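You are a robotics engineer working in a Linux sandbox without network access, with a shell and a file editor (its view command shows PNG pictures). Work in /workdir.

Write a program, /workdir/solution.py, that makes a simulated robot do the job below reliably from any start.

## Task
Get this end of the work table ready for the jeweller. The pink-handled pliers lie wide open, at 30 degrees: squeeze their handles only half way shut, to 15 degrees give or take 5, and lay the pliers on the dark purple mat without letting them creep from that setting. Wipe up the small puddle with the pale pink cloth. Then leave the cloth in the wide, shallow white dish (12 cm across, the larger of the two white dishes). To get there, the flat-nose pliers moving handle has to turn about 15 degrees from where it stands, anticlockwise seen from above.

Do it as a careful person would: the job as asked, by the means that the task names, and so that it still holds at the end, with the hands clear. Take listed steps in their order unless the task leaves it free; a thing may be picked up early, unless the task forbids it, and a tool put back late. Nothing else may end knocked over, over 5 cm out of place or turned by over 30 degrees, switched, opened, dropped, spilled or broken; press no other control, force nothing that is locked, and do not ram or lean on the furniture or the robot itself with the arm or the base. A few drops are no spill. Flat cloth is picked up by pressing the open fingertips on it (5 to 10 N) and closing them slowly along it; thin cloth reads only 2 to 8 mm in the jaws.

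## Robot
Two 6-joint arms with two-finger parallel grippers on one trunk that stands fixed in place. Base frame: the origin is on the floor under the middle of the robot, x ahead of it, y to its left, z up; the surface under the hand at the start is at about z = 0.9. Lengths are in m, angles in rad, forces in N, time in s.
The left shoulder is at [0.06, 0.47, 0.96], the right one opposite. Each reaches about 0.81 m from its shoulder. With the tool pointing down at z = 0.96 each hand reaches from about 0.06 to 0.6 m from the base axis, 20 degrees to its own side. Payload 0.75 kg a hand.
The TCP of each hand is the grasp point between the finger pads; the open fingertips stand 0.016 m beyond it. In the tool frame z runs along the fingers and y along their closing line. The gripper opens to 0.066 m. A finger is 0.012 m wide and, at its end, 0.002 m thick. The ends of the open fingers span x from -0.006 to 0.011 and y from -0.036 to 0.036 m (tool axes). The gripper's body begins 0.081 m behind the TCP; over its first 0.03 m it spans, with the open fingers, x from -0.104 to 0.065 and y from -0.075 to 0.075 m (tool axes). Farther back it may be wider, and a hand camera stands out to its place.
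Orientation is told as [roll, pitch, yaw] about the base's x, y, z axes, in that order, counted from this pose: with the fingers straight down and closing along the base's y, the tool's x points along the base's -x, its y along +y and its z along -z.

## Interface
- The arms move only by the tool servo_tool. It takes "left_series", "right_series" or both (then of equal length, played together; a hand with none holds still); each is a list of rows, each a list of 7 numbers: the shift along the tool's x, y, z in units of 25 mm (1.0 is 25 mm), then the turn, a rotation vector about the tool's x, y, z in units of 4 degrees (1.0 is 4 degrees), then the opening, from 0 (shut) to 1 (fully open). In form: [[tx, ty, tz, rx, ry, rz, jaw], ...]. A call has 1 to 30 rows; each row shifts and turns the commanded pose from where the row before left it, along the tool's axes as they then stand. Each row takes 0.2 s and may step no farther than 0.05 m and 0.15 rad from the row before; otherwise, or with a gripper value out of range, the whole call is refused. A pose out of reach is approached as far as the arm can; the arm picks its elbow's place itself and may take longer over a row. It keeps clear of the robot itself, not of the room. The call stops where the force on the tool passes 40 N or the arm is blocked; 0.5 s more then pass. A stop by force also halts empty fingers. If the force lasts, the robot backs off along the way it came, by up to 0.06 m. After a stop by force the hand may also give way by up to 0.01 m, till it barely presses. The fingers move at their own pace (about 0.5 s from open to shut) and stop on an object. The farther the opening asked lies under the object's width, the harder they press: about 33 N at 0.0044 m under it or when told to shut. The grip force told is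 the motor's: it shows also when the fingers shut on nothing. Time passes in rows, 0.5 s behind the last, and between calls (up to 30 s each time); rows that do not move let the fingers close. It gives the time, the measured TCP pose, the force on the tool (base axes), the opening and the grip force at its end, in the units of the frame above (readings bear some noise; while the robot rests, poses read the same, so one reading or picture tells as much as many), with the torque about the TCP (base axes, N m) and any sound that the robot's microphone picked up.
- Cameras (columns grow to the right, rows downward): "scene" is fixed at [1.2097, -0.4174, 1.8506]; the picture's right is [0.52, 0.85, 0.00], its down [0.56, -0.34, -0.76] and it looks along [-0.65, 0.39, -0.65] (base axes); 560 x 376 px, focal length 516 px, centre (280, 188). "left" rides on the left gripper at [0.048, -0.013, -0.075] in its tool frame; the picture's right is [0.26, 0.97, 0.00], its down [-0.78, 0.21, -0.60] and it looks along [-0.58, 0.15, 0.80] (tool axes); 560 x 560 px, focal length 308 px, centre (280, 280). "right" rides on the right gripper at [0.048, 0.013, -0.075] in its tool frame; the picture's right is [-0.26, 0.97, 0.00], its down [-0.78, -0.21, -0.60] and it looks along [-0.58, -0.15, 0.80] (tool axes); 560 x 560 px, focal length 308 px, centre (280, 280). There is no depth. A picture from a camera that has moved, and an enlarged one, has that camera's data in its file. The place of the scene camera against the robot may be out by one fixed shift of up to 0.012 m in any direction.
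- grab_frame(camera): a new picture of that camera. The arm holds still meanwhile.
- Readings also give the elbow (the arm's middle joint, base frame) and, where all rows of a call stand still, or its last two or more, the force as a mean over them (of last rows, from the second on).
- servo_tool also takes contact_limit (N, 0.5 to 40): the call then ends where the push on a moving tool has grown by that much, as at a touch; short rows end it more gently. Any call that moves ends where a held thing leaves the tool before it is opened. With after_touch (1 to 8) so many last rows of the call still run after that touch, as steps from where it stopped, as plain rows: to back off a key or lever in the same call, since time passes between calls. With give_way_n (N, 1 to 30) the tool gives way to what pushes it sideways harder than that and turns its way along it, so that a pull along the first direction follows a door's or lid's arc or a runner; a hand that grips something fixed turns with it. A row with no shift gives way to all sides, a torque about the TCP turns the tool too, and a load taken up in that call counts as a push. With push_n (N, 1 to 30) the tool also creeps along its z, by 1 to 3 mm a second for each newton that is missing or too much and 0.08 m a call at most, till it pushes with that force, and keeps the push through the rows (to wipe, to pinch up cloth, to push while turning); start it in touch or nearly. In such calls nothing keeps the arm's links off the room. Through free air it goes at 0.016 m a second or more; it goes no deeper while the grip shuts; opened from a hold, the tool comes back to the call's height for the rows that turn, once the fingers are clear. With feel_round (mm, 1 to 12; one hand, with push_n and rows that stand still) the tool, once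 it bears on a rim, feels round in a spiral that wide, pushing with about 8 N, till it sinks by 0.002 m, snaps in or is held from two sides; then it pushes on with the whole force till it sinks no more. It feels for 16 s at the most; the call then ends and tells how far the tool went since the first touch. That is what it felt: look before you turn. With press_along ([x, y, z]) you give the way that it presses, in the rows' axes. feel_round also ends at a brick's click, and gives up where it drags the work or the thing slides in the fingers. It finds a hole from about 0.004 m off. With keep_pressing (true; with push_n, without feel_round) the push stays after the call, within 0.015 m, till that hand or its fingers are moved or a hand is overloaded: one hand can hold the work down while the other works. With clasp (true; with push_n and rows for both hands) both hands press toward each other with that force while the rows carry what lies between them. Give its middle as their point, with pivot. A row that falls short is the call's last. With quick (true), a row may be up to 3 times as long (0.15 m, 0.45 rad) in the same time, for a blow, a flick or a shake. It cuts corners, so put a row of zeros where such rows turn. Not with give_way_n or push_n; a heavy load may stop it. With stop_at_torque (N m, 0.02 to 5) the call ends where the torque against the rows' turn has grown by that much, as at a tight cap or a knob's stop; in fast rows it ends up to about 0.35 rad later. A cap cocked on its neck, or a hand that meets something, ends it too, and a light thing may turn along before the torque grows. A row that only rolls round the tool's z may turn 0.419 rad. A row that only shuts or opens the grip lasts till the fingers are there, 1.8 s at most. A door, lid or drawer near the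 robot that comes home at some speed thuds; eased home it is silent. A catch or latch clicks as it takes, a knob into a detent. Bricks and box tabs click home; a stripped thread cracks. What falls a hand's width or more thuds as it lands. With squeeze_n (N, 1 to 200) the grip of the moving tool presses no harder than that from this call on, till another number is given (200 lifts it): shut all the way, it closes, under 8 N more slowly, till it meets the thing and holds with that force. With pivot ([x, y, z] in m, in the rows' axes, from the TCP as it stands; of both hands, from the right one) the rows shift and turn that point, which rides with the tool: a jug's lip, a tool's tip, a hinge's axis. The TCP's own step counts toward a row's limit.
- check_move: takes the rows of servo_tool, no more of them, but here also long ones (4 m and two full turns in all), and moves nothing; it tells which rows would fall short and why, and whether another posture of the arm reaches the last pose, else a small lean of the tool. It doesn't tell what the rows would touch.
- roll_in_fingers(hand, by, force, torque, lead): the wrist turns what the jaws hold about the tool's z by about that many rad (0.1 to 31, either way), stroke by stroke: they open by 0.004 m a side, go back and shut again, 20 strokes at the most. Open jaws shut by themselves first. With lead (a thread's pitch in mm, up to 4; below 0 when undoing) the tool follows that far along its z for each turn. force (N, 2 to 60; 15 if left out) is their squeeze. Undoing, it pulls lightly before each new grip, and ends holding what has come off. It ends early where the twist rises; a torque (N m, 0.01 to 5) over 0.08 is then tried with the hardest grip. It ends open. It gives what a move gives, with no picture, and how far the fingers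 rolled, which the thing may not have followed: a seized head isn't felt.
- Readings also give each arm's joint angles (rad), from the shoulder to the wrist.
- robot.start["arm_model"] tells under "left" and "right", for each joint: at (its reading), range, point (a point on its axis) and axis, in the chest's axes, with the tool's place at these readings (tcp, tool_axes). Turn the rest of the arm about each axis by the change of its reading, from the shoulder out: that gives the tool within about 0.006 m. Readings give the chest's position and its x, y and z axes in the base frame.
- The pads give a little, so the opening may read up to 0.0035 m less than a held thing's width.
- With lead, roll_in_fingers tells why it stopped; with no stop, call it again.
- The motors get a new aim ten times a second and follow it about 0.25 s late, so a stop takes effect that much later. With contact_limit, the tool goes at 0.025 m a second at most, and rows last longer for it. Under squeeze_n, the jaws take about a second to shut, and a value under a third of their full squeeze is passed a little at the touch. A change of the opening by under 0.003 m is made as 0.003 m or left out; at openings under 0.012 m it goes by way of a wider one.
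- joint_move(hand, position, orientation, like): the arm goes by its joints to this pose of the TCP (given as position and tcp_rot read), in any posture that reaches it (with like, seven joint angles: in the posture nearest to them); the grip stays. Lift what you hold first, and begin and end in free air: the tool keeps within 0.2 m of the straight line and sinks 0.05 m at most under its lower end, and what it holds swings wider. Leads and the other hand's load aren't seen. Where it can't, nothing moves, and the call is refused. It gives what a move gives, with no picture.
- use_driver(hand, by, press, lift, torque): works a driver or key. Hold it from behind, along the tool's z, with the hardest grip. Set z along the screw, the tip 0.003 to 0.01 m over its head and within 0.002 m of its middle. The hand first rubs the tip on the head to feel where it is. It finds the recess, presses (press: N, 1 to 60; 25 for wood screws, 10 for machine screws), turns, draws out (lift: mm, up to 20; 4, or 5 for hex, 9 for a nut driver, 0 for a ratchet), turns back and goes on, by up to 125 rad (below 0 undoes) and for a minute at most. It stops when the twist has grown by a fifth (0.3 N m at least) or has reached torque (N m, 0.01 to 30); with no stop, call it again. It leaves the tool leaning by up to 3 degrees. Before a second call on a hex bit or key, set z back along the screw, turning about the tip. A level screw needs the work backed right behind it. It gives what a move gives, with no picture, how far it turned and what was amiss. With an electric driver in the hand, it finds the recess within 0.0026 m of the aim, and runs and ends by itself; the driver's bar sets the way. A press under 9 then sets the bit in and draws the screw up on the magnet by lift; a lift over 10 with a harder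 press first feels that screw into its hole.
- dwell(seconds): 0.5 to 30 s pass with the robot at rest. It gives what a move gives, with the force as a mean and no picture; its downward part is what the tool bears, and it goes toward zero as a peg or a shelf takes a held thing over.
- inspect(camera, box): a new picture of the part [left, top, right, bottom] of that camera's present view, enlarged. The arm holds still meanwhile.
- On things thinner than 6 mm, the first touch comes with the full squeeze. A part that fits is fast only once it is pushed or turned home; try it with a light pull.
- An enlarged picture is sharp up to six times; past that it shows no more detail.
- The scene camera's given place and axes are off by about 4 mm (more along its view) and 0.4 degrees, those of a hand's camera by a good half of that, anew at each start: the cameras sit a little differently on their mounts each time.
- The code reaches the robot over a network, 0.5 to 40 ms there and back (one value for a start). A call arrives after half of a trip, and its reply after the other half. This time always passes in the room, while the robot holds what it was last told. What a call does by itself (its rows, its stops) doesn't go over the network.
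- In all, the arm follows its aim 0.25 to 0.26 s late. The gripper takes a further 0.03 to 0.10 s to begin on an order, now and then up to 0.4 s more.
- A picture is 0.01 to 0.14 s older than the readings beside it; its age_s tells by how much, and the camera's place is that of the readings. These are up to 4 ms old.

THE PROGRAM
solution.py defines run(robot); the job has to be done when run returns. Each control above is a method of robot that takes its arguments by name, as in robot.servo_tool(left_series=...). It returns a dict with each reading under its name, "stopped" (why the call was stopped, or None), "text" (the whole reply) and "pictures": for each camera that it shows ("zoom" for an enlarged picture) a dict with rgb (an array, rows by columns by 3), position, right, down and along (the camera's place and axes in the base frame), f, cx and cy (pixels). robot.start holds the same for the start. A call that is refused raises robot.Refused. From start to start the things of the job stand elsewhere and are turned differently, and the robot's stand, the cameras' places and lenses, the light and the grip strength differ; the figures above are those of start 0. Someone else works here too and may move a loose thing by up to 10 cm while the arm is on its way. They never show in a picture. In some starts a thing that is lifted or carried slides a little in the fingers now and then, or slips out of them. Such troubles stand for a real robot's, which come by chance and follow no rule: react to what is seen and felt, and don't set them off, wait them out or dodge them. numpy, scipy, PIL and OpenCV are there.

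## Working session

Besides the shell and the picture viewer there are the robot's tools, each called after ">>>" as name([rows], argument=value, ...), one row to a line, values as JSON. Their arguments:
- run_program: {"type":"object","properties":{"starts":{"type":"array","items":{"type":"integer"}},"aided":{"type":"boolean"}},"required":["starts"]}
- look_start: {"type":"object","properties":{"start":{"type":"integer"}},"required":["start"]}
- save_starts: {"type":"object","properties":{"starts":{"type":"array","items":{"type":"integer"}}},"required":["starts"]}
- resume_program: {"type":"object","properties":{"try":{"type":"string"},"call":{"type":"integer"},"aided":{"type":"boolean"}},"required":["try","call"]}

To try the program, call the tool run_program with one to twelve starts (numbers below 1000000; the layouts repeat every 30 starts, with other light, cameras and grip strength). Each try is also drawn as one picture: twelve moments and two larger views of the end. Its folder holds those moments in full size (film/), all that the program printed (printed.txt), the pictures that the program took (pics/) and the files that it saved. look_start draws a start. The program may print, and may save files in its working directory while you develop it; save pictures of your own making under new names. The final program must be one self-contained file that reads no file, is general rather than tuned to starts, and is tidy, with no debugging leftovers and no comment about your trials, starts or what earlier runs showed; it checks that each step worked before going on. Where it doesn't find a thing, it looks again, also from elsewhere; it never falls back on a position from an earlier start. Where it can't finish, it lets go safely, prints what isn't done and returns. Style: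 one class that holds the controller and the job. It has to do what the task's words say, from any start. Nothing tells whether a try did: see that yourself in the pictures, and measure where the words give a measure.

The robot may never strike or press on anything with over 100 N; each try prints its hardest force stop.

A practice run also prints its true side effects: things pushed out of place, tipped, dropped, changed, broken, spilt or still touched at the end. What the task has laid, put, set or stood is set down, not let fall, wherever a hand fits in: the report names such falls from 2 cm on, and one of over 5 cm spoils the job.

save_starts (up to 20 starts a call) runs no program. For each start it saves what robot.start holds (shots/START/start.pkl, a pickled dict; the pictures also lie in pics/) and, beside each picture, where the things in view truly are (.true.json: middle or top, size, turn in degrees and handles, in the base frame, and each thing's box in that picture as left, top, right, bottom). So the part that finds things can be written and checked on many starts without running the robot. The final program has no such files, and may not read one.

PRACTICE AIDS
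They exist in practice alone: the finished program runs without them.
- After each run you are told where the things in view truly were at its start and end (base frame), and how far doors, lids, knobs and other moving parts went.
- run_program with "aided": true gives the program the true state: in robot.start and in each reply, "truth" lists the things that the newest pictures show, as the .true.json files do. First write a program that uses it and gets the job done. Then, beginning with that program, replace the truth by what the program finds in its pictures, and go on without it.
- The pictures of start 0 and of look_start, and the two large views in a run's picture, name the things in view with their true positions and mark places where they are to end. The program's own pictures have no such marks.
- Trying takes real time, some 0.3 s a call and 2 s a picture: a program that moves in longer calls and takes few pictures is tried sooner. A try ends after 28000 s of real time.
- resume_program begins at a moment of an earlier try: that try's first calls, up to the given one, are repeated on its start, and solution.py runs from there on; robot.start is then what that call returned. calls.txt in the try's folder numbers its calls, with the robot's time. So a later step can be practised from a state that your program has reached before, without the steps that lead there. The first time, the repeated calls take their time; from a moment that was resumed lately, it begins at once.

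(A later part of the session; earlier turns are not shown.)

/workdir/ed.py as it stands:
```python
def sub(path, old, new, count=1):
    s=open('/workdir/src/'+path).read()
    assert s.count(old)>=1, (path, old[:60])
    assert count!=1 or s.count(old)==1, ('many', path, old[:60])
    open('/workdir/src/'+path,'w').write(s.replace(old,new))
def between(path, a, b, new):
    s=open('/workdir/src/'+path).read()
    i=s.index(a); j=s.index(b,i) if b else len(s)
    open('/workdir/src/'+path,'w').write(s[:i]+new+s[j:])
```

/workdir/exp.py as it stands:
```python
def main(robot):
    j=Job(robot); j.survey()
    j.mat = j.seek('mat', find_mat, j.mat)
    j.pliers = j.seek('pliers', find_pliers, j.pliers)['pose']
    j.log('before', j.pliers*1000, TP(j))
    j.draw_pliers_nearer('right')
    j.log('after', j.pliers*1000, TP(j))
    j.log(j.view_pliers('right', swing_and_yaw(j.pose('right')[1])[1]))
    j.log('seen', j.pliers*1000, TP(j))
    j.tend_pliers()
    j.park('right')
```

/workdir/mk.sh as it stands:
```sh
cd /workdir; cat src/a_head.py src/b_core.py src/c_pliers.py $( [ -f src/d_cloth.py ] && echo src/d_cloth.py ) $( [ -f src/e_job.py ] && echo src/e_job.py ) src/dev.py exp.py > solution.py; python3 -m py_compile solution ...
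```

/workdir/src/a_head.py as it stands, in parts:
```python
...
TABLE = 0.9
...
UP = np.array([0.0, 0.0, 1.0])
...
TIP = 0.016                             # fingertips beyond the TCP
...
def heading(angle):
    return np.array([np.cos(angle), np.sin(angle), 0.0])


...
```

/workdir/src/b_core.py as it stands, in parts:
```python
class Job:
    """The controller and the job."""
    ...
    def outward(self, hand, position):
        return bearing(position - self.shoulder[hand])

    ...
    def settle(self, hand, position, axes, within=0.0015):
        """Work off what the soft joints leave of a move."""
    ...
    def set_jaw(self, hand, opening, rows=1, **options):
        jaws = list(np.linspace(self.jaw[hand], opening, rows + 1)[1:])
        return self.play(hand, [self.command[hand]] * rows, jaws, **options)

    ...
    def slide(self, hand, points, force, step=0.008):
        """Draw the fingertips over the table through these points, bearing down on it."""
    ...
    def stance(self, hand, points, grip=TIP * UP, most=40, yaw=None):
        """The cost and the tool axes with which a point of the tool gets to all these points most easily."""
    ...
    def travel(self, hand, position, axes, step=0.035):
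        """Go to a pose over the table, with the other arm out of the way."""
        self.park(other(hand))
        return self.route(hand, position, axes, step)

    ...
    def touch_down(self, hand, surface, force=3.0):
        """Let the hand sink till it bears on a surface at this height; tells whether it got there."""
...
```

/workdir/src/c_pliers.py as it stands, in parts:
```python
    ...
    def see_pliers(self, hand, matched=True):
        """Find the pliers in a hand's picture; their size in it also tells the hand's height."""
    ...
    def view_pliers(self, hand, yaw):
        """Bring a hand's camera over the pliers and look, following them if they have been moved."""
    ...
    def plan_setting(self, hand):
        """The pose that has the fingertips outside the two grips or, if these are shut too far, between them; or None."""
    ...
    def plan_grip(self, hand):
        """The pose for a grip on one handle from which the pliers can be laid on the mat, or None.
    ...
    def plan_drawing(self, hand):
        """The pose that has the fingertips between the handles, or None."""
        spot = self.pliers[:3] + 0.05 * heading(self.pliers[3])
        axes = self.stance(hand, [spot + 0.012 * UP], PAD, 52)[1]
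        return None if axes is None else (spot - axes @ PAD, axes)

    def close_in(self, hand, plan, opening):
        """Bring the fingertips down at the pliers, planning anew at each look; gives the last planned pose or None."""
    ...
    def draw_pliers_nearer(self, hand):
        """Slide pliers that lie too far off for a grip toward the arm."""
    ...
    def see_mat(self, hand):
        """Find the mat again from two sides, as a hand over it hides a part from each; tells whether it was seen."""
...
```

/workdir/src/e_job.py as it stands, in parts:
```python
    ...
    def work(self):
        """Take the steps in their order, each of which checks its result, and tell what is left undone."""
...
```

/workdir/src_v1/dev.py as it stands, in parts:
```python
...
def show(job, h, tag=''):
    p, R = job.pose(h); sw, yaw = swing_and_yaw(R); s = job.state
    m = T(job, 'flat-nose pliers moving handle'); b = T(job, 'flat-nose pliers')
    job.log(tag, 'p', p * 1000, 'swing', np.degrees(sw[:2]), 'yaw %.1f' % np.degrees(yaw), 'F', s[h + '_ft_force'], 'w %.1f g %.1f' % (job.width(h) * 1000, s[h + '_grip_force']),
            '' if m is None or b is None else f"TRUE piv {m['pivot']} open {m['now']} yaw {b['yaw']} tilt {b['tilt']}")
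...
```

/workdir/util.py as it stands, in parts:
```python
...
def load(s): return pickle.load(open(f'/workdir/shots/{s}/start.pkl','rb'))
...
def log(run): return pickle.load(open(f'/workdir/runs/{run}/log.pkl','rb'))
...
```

View /workdir/v/a.png

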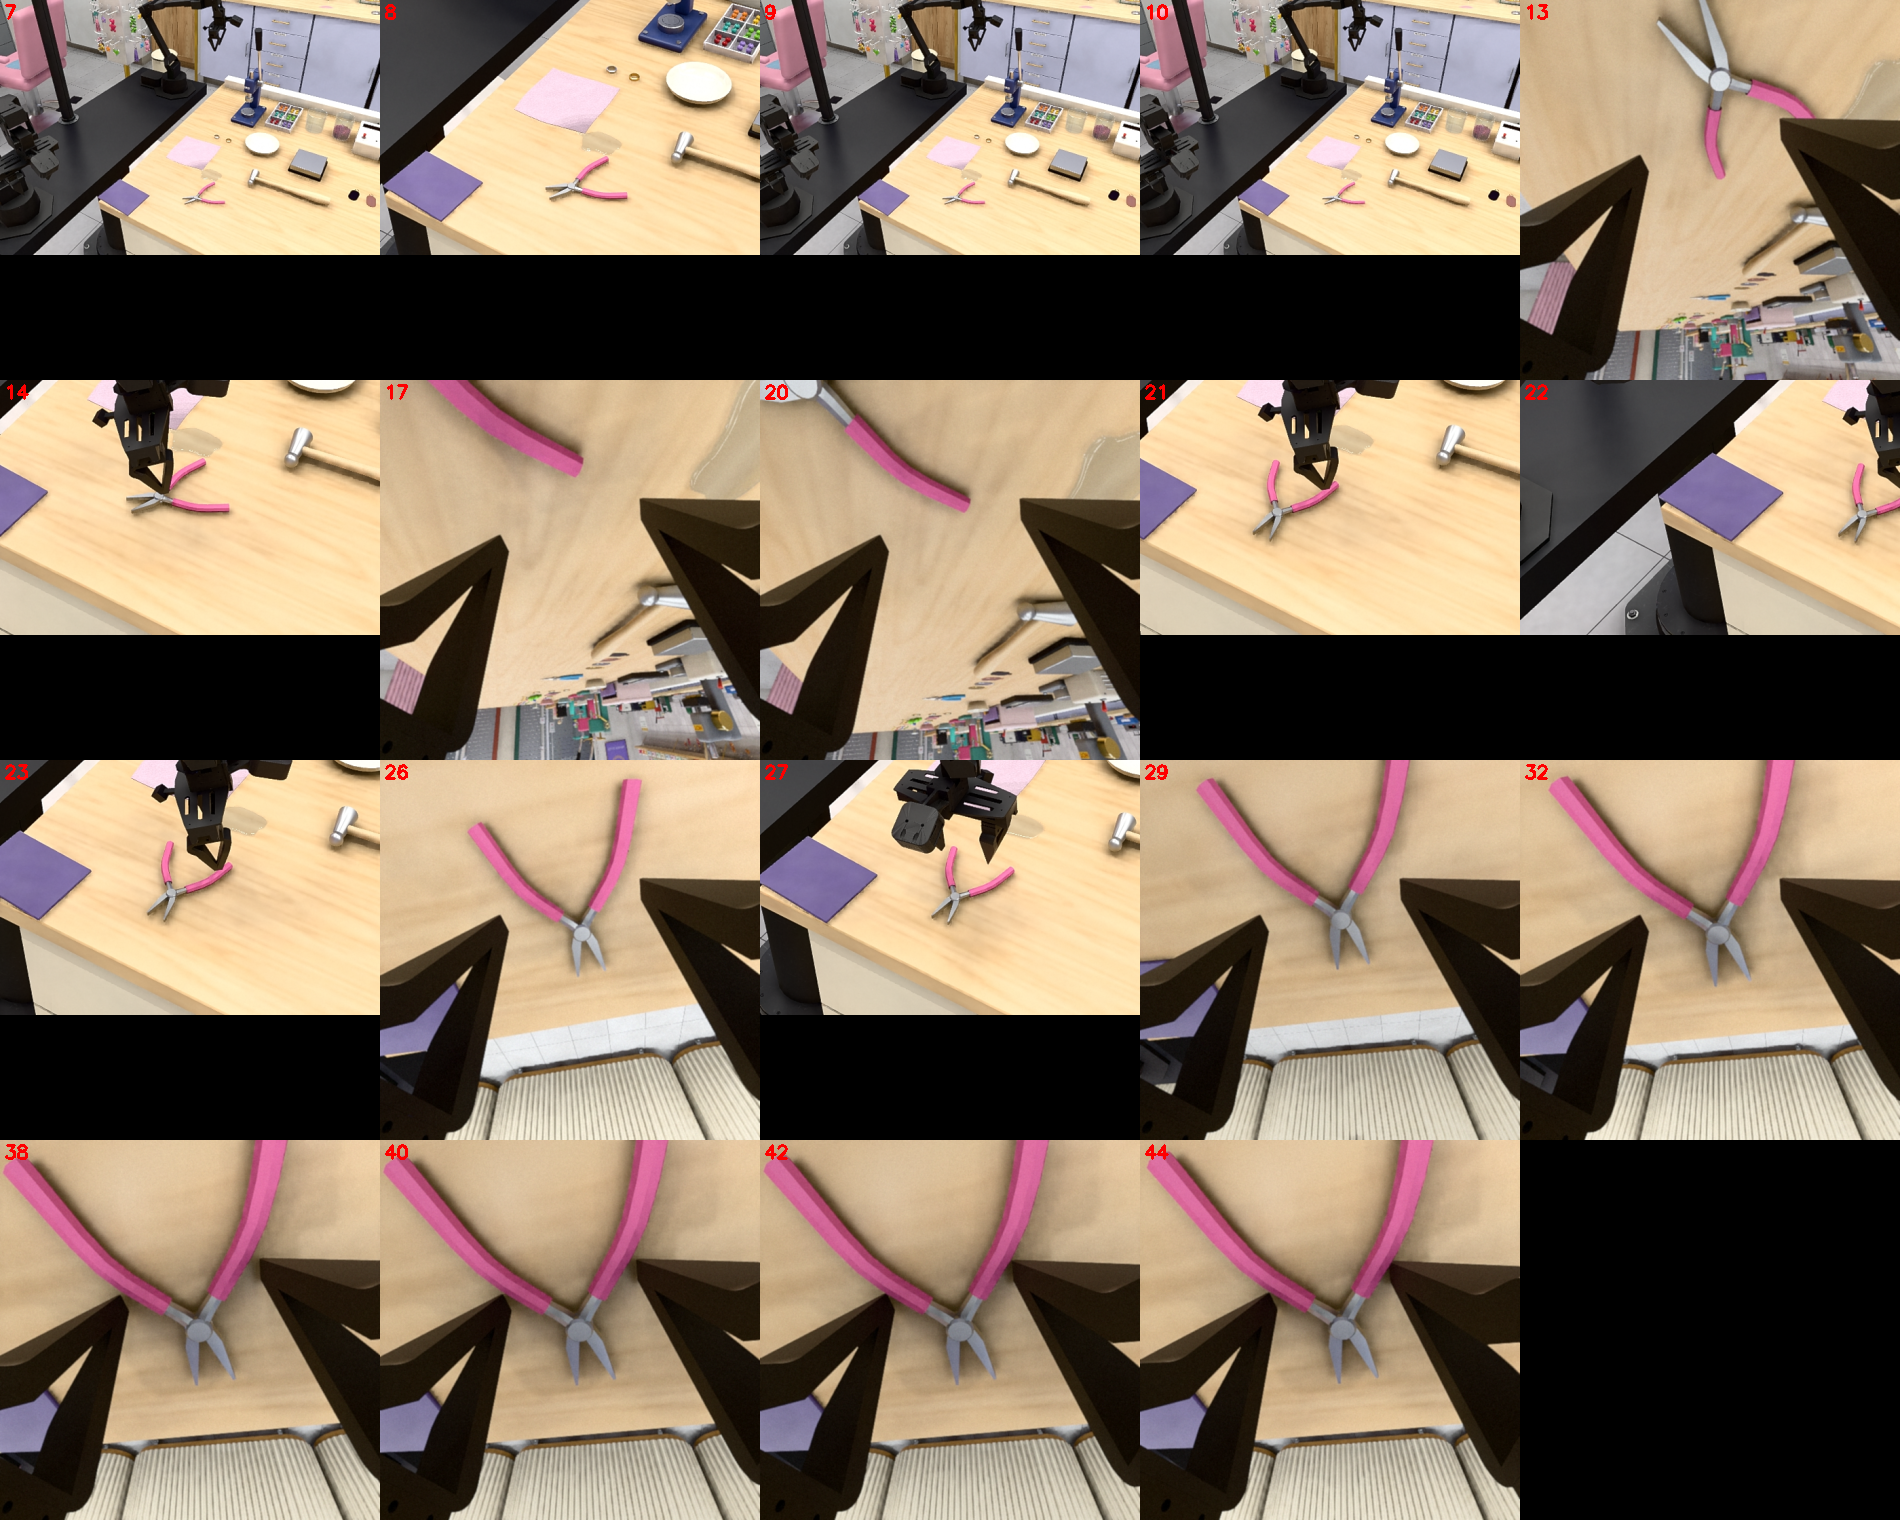

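```bash
cd /workdir && cat > t44.py <<'E'
import util, numpy as np, pickle, re
src=''.join(open(f'src/{n}.py').read() for n in ('a_head','b_core','c_pliers','d_cloth','e_job'))
exec(src); Job.log=lambda *a: None
class R: pass
r=R(); r.start=util.load(16); j=Job(r); j.mat=np.array([0.356,-0.27,0.904,-2.1])
for y in (-0.3,-0.2,-0.1,0.0):
  for x in (0.42,0.5,0.58,0.63,0.68):
    s=''
    for a in range(0,360,30):
        j.pliers=np.array([x,y,0.905,np.radians(a),np.radians(30)]); p=j.plan_setting('right') is not None
        j.pliers[4]=np.radians(15); g=j.plan_grip('right') is not None
        s+='.' if p and g else ('g' if p else 's' if g else 'X') if j.plan_drawing('right') else '#'
    print(s,end='  ')
  print(y)
E
time python3 t44.py
```

```text
............  ............  ............  ............  ...Xs....sX.  -0.3
............  ............  ............  ...ss.....X.  XXXXXs...sXX  -0.2
............  ............  ....Xs....ss  XXXXXs...sXX  ####XXssssXX  -0.1
............  ....Xs....sX  X##XXXssssXX  #####XsssXX#  ######XXX###  0.0
real	5m2.657s
user	4m44.702s
sys	0m0.262s
```

```bash
cd /workdir && cat > e6.py <<'E'
from ed import *
between('c_pliers.py','    def plan_drawing(self, hand):','    def close_in(','')
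between('c_pliers.py','    def draw_pliers_nearer(self, hand):','    def see_mat(','''    def draw_pliers_nearer(self, hand):
        """Slide pliers that lie too far off for a grip toward the arm, with the shut fingertips between the handles."""
        if not self.view_pliers(hand, None):
            return
        spot = self.pliers[:3] + 0.045 * heading(self.pliers[3])
        axes = self.stance(hand, [spot + 0.015 * UP], most=60)[1]
        if axes is None:
            raise RuntimeError('the pliers lie out of reach')
        hover, shift = spot + 0.025 * UP - TIP * axes[:, 2], -0.07 * heading(self.outward(hand, spot))
        self.set_jaw(hand, 0.0)
        self.travel(hand, hover, axes, step=0.02)
        self.settle(hand, hover, axes, 0.003)
        self.touch_down(hand, TABLE)
        show(self, hand, 'between')
        self.slide(hand, [spot + shift], 1.5, 0.005)
        self.pliers[:3] += 0.5 * shift
        show(self, hand, 'drawn')

''')
E
python3 e6.py; sed -i 's/^    j.tend_pliers()$//' exp.py; sh mk.sh
```

```text
(no output)
```

>>> run_program(starts=[16,9], aided=true)

```text
start 16: the program ran to its end; ended at 41 s after 26 calls; force stops 0; side effects: none; picture: runs/031_start16/film.png
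truly, at the start (base frame, m): flat-nose pliers moving handle middle [0.573, -0.187, 0.905], turned to 30.0 degrees (shut 0.0, open 30.0); flat-nose pliers middle [0.551, -0.223, 0.905], turned -38.0 degrees; bead mat top [0.356, -0.27, 0.904], turned -120.0 degrees; polishing cloth middle [0.438, -0.043, 0.901], its own corners [[0.511, 0.035, 0.902], [0.364, 0.029, 0.902], [0.366, -0.118, 0.901], [0.513, -0.111, 0.901]], 100% lying open; drip dish top [0.618, 0.119, 0.904], turned 37.0 degrees; bead mat middle [0.356, -0.27, 0.902], turned -120.0 degrees; plain ring middle [0.47, 0.08, 0.903], turned -180.0 degrees; plain ring middle [0.52, 0.08, 0.903], turned -180.0 degrees; ring reducing press ram middle [0.52, 0.26, 1.037], slid to -0.0 (shut 0.0, open 0.046); ring reducing press lever middle [0.55, 0.234, 1.203], turned to -0.0 degrees (shut 0.0, open 65.0); drip dish middle [0.618, 0.119, 0.911], turned 37.0 degrees; glass bead middle [0.621, 0.273, 0.909], turned 161.0 degrees
truly, at the end (base frame, m): flat-nose pliers moving handle middle [0.466, -0.24, 0.905], turned to -0.0 degrees (shut 0.0, open 30.0); flat-nose pliers middle [0.45, -0.263, 0.905], turned -73.0 degrees; bead mat top [0.351, -0.272, 0.904], turned -120.0 degrees; polishing cloth middle [0.438, -0.043, 0.901], its own corners [[0.511, 0.035, 0.902], [0.364, 0.029, 0.902], [0.366, -0.118, 0.901], [0.513, -0.111, 0.901]], 100% lying open; drip dish top [0.618, 0.119, 0.904], turned 37.0 degrees; bead mat middle [0.351, -0.272, 0.902], turned -120.0 degrees; ring reducing press ram middle [0.52, 0.26, 1.037], slid to -0.0 (shut 0.0, open 0.046); ring reducing press lever middle [0.55, 0.234, 1.203], turned to -0.0 degrees (shut 0.0, open 65.0); glass bead middle [0.621, 0.389, 0.909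], turned 175.0 degrees; glass bead middle [0.62, 0.371, 0.909], turned -161.0 degrees; glass bead middle [0.62, 0.346, 0.909], turned -177.0 degrees; glass bead middle [0.64, 0.387, 0.909], turned 166.0 degrees; glass bead middle [0.62, 0.331, 0.909], turned -161.0 degrees; glass bead middle [0.639, 0.372, 0.909], turned -163.0 degrees; glass bead middle [0.621, 0.314, 0.909], turned 157.0 degrees; glass bead middle [0.64, 0.348, 0.909], turned -159.0 degrees
truly, parts that move: flat-nose pliers moving handle turns from 0 (shut) to 30 (open) degrees: 30 at the start, -0 to 30 on the way, -0 at the end; ring reducing press ram slides from 0 (shut) to 46 (open) mm: -0 at the start, -0 to -0 on the way, -0 at the end; ring reducing press lever turns from 0 (shut) to 65 (open) degrees: -0 at the start, -0 to -0 on the way, -0 at the end

start 9: the program ran to its end; ended at 39 s after 26 calls; force stops 0; side effects: none; picture: runs/031_start9/film.png
truly, at the start (base frame, m): flat-nose pliers moving handle middle [0.599, -0.179, 0.905], turned to 30.0 degrees (shut 0.0, open 30.0); flat-nose pliers middle [0.56, -0.165, 0.905], turned -117.0 degrees; bead mat top [0.357, -0.294, 0.904], turned -5.0 degrees; polishing cloth middle [0.438, 0.006, 0.901], its own corners [[0.511, 0.085, 0.902], [0.364, 0.079, 0.902], [0.366, -0.068, 0.901], [0.513, -0.061, 0.901]], 100% lying open; drip dish top [0.641, 0.16, 0.904], turned 45.0 degrees; plain ring middle [0.47, 0.13, 0.903], turned 180.0 degrees; plain ring middle [0.52, 0.13, 0.903], turned 180.0 degrees; ring reducing press ram middle [0.52, 0.31, 1.037], slid to -0.0 (shut 0.0, open 0.046); ring reducing press lever middle [0.55, 0.284, 1.203], turned to -0.0 degrees (shut 0.0, open 65.0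); drip dish middle [0.641, 0.16, 0.911], turned 45.0 degrees; bead mat middle [0.357, -0.294, 0.902], turned -5.0 degrees
truly, at the end (base frame, m): flat-nose pliers moving handle middle [0.547, -0.2, 0.905], turned to 22.6 degrees (shut 0.0, open 30.0); flat-nose pliers middle [0.512, -0.186, 0.905], turned -126.0 degrees; bead mat top [0.357, -0.294, 0.904], turned -5.0 degrees; polishing cloth middle [0.438, 0.006, 0.901], its own corners [[0.511, 0.085, 0.902], [0.364, 0.079, 0.902], [0.366, -0.068, 0.901], [0.513, -0.061, 0.901]], 100% lying open; drip dish top [0.641, 0.16, 0.904], turned 45.0 degrees; bead mat middle [0.357, -0.294, 0.902], turned -5.0 degrees; ring reducing press ram middle [0.52, 0.31, 1.037], slid to -0.0 (shut 0.0, open 0.046); ring reducing press lever middle [0.55, 0.284, 1.203], turned to -0.0 degrees (shut 0.0, open 65.0); glass bead middle [0.639, 0.38, 0.909], turned 174.0 degrees; bead sorting tray middle [0.655, 0.38, 0.91], turned 180.0 degrees
truly, parts that move: flat-nose pliers moving handle turns from 0 (shut) to 30 (open) degrees: 30 at the start, 22.2 to 30 on the way, 22.6 at the end; ring reducing press ram slides from 0 (shut) to 46 (open) mm: -0 at the start, -0 to -0 on the way, -0 at the end; ring reducing press lever turns from 0 (shut) to 65 (open) degrees: -0 at the start, -0 to -0 on the way, -0 at the end; composing table clasps drawer slides from 0 (shut) to 668 (open) mm: 0 at the start, 0 to 0 on the way, 0 at the end; composing table chains drawer slides from 0 (shut) to 668 (open) mm: 0 at the start, 0 to 0 on the way, 0 at the end
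```

```bash
cd /workdir && for s in 16 9; do cat runs/031_start$s/dev.txt | awk '/before/{f=1} f' | sed -E -e 's/np.float64\(([-0-9.e]*)\)/\1/g' -e 's/  */ /g'| cut -c1-220; echo; done; python3 - <<'E'
import util
L=util.log('031_start16')
for i in range(14,len(L)):
    m,k,r=L[i]
    if m=='servo_tool': print(i,len(k.get('right_series',[])),{a:b for a,b in k.items() if a=='push_n'},r.get('right_position'),r.get('right_ft_force'),r.get('time_s'),[ (o['pivot'],o['now']) for o in r.get('truth',[]) if o['name'].endswith('moving handle')])
E
```

```text
[10s #11] before [ 568.4 -236.3 905. 2211.4 533.6] TRUE [0.576, -0.23, 0.905] open 30.0 yaw -38.0 tilt 0
[13s #12] travel right [0, 1] 0.04 0.04
[16s #15] look right 0.68 True error [ 0.6 -0.8 -2.7] [-11.3 -7.6 -1.3]
[16s #15] pliers (array([ 567. , -237.2, 905. , 126.5, 30.6]), 0.994, 0.95, 1.0) TRUE [0.576, -0.23, 0.905] open 30.0 yaw -38.0 tilt 0
[19s #16] travel right [0, 1] 0.04 0.04
[26s #19] touch: gap 30.4 sunk 31.0 [-5.8, -4.1, 3.3]
[28s #20] touch: gap -0.6 sunk 0.2 [2.7, 1.2, 13.4]
[28s #20] between p [ 541.8 -199.7 915. ] swing [ 4.1 -8. ] yaw 29.2 F [2.7, 1.2, 13.4] w 0.0 g 25.7 TRUE piv [0.509, -0.254, 0.905] open 30.0 yaw -58.0 tilt 0
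[31s #21] drawn p [ 479. -235.4 915.1] swing [ 3.7 -7.1] yaw 29.3 F [19.4, 11.4, 4.5] w 0.0 g 26.1 TRUE piv [0.472, -0.281, 0.905] open -0.0 yaw -71.0 tilt 0
[31s #21] after [ 536.4 -254.3 905. 2208.3 534.5] TRUE [0.472, -0.281, 0.905] open -0.0 yaw -71.0 tilt 0
[34s #23] travel right [0, 1] 0.04 0.04
[34s #26] look right 0.82 True error [-0.1 -0.9 -2.7] [-11. -4.9 -2. ]
[34s #26] pliers None TRUE [0.466, -0.283, 0.905] open -0.0 yaw -73.0 tilt 0
[34s #26] False
[34s #26] seen [ 536.4 -254.3 905. 2208.3 534.5] TRUE [0.466, -0.283, 0.905] open -0.0 yaw -73.0 tilt 0
[34s #26] travel right [0, 1] 0.04 0.04

[10s #11] before [ 564.6 -206.2 905. 839.9 546.7] TRUE [0.558, -0.19, 0.905] open 30.0 yaw -117.0 tilt 0
[13s #12] travel right [0, 1] 0.04 0.04
[16s #15] look right 0.6 True error [-3.2 0.1 0.9] [ -1.8 -15.8 -3.4]
[16s #15] pliers (array([ 556. , -204.4, 905. , 46.5, 29.6]), 1.0, 0.86, 0.95) TRUE [0.558, -0.19, 0.905] open 30.0 yaw -117.0 tilt 0
[19s #16] travel right [0, 1] 0.04 0.04
[26s #19] touch: gap 26.5 sunk 23.2 [-11.2, -7.3, 3.4]
[27s #20] touch: gap 3.4 sunk 0.2 [-6.4, -3.9, 7.8]
[27s #20] between p [ 584.9 -171.9 918.2] swing [ 10.3 -18.3] yaw 29.7 F [-6.4, -3.9, 7.8] w 0.0 g 22.8 TRUE piv [0.558, -0.19, 0.905] open 30.0 yaw -117.0 tilt 0
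[31s #21] drawn p [ 525.1 -206.1 918.2] swing [ 10.3 -18.2] yaw 29.7 F [20.7, 12.2, 6.6] w 0.0 g 23.2 TRUE piv [0.51, -0.208, 0.905] open 22.2 yaw -125.0 tilt 0
[31s #21] after [ 525.5 -221.6 905. 811.6 517.4] TRUE [0.51, -0.208, 0.905] open 22.2 yaw -125.0 tilt 0
[33s #23] travel right [0, 1] 0.04 0.04
[34s #26] look right 0.66 True error [-1.9 0.7 1.7] [ 2.5 -17.9 -3.7]
[34s #26] pliers (array([ 508.3, -226.3, 905. , 43. , 22.5]), 1.009, 0.94, 1.0) TRUE [0.505, -0.211, 0.905] open 22.6 yaw -126.0 tilt 0
[34s #26] True
[34s #26] seen [ 508.3 -226.3 905. 750.5 393. ] TRUE [0.505, -0.211, 0.905] open 22.6 yaw -126.0 tilt 0
[34s #26] travel right [0, 1] 0.04 0.04

15 1 {} [0.5331, -0.2113, 0.9895] [-11.9, -6.9, -0.8] 18.6 [([0.576, -0.23, 0.905], 30.0)]
16 3 {} [0.5473, -0.197, 0.9493] [-17.4, -9.4, -2.3] 19.7 [([0.516, -0.252, 0.905], 30.0)]
17 1 {} [0.5493, -0.1941, 0.9484] [-16.4, -9.7, -2.0] 20.4 [([0.509, -0.254, 0.905], 30.0)]
18 26 {'push_n': 3.0} [0.5524, -0.1921, 0.9174] [-5.8, -4.1, 3.3] 26.2 [([0.509, -0.254, 0.905], 30.0)]
19 4 {'push_n': 3.0} [0.5526, -0.1921, 0.9172] [2.7, 1.2, 13.4] 27.5 [([0.509, -0.254, 0.905], 30.0)]
20 15 {'push_n': 1.5} [0.4898, -0.2278, 0.9173] [19.4, 11.4, 4.5] 31.0 [([0.472, -0.281, 0.905], -0.0)]
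21 4 {} [0.4853, -0.2304, 0.9531] [-0.2, -0.5, -9.1] 32.4 [([0.466, -0.283, 0.905], -0.0)]
22 1 {} [0.4851, -0.2299, 0.9554] [8.4, 5.9, -3.1] 33.5 [([0.466, -0.283, 0.905], -0.0)]
23 2 {} [0.5131, -0.2193, 0.9964] [-19.6, -9.3, -6.2] 34.5 [([0.466, -0.283, 0.905], -0.0)]
26 12 {} [0.2765, -0.5118, 1.1003] [11.6, -0.6, 5.6] 40.8 [([0.466, -0.283, 0.905], -0.0)]
```

```bash
cd /workdir && cat > e7.py <<'E'
from ed import *
sub('c_pliers.py',"""        self.set_jaw(hand, 0.0)
        self.travel(hand, hover, axes, step=0.02)
        self.settle(hand, hover, axes, 0.003)
        self.touch_down(hand, TABLE)
        show(self, hand, 'between')
""","""        self.travel(hand, hover, axes, step=0.02)
        self.settle(hand, hover, axes, 0.003)
        lying = self.pliers
        if not self.see_pliers(hand, matched=False) or np.linalg.norm(self.pliers[:3] - lying[:3]) > 0.012:
            return
        self.set_jaw(hand, 0.0)
        self.touch_down(hand, TABLE)
        show(self, hand, 'between')
""")
E
python3 e7.py; cp exp.py exp_draw.py; cat > exp.py <<'E'
def main(robot):
    Job(robot).work()
E
sh mk.sh
```

```text
(no output)
```

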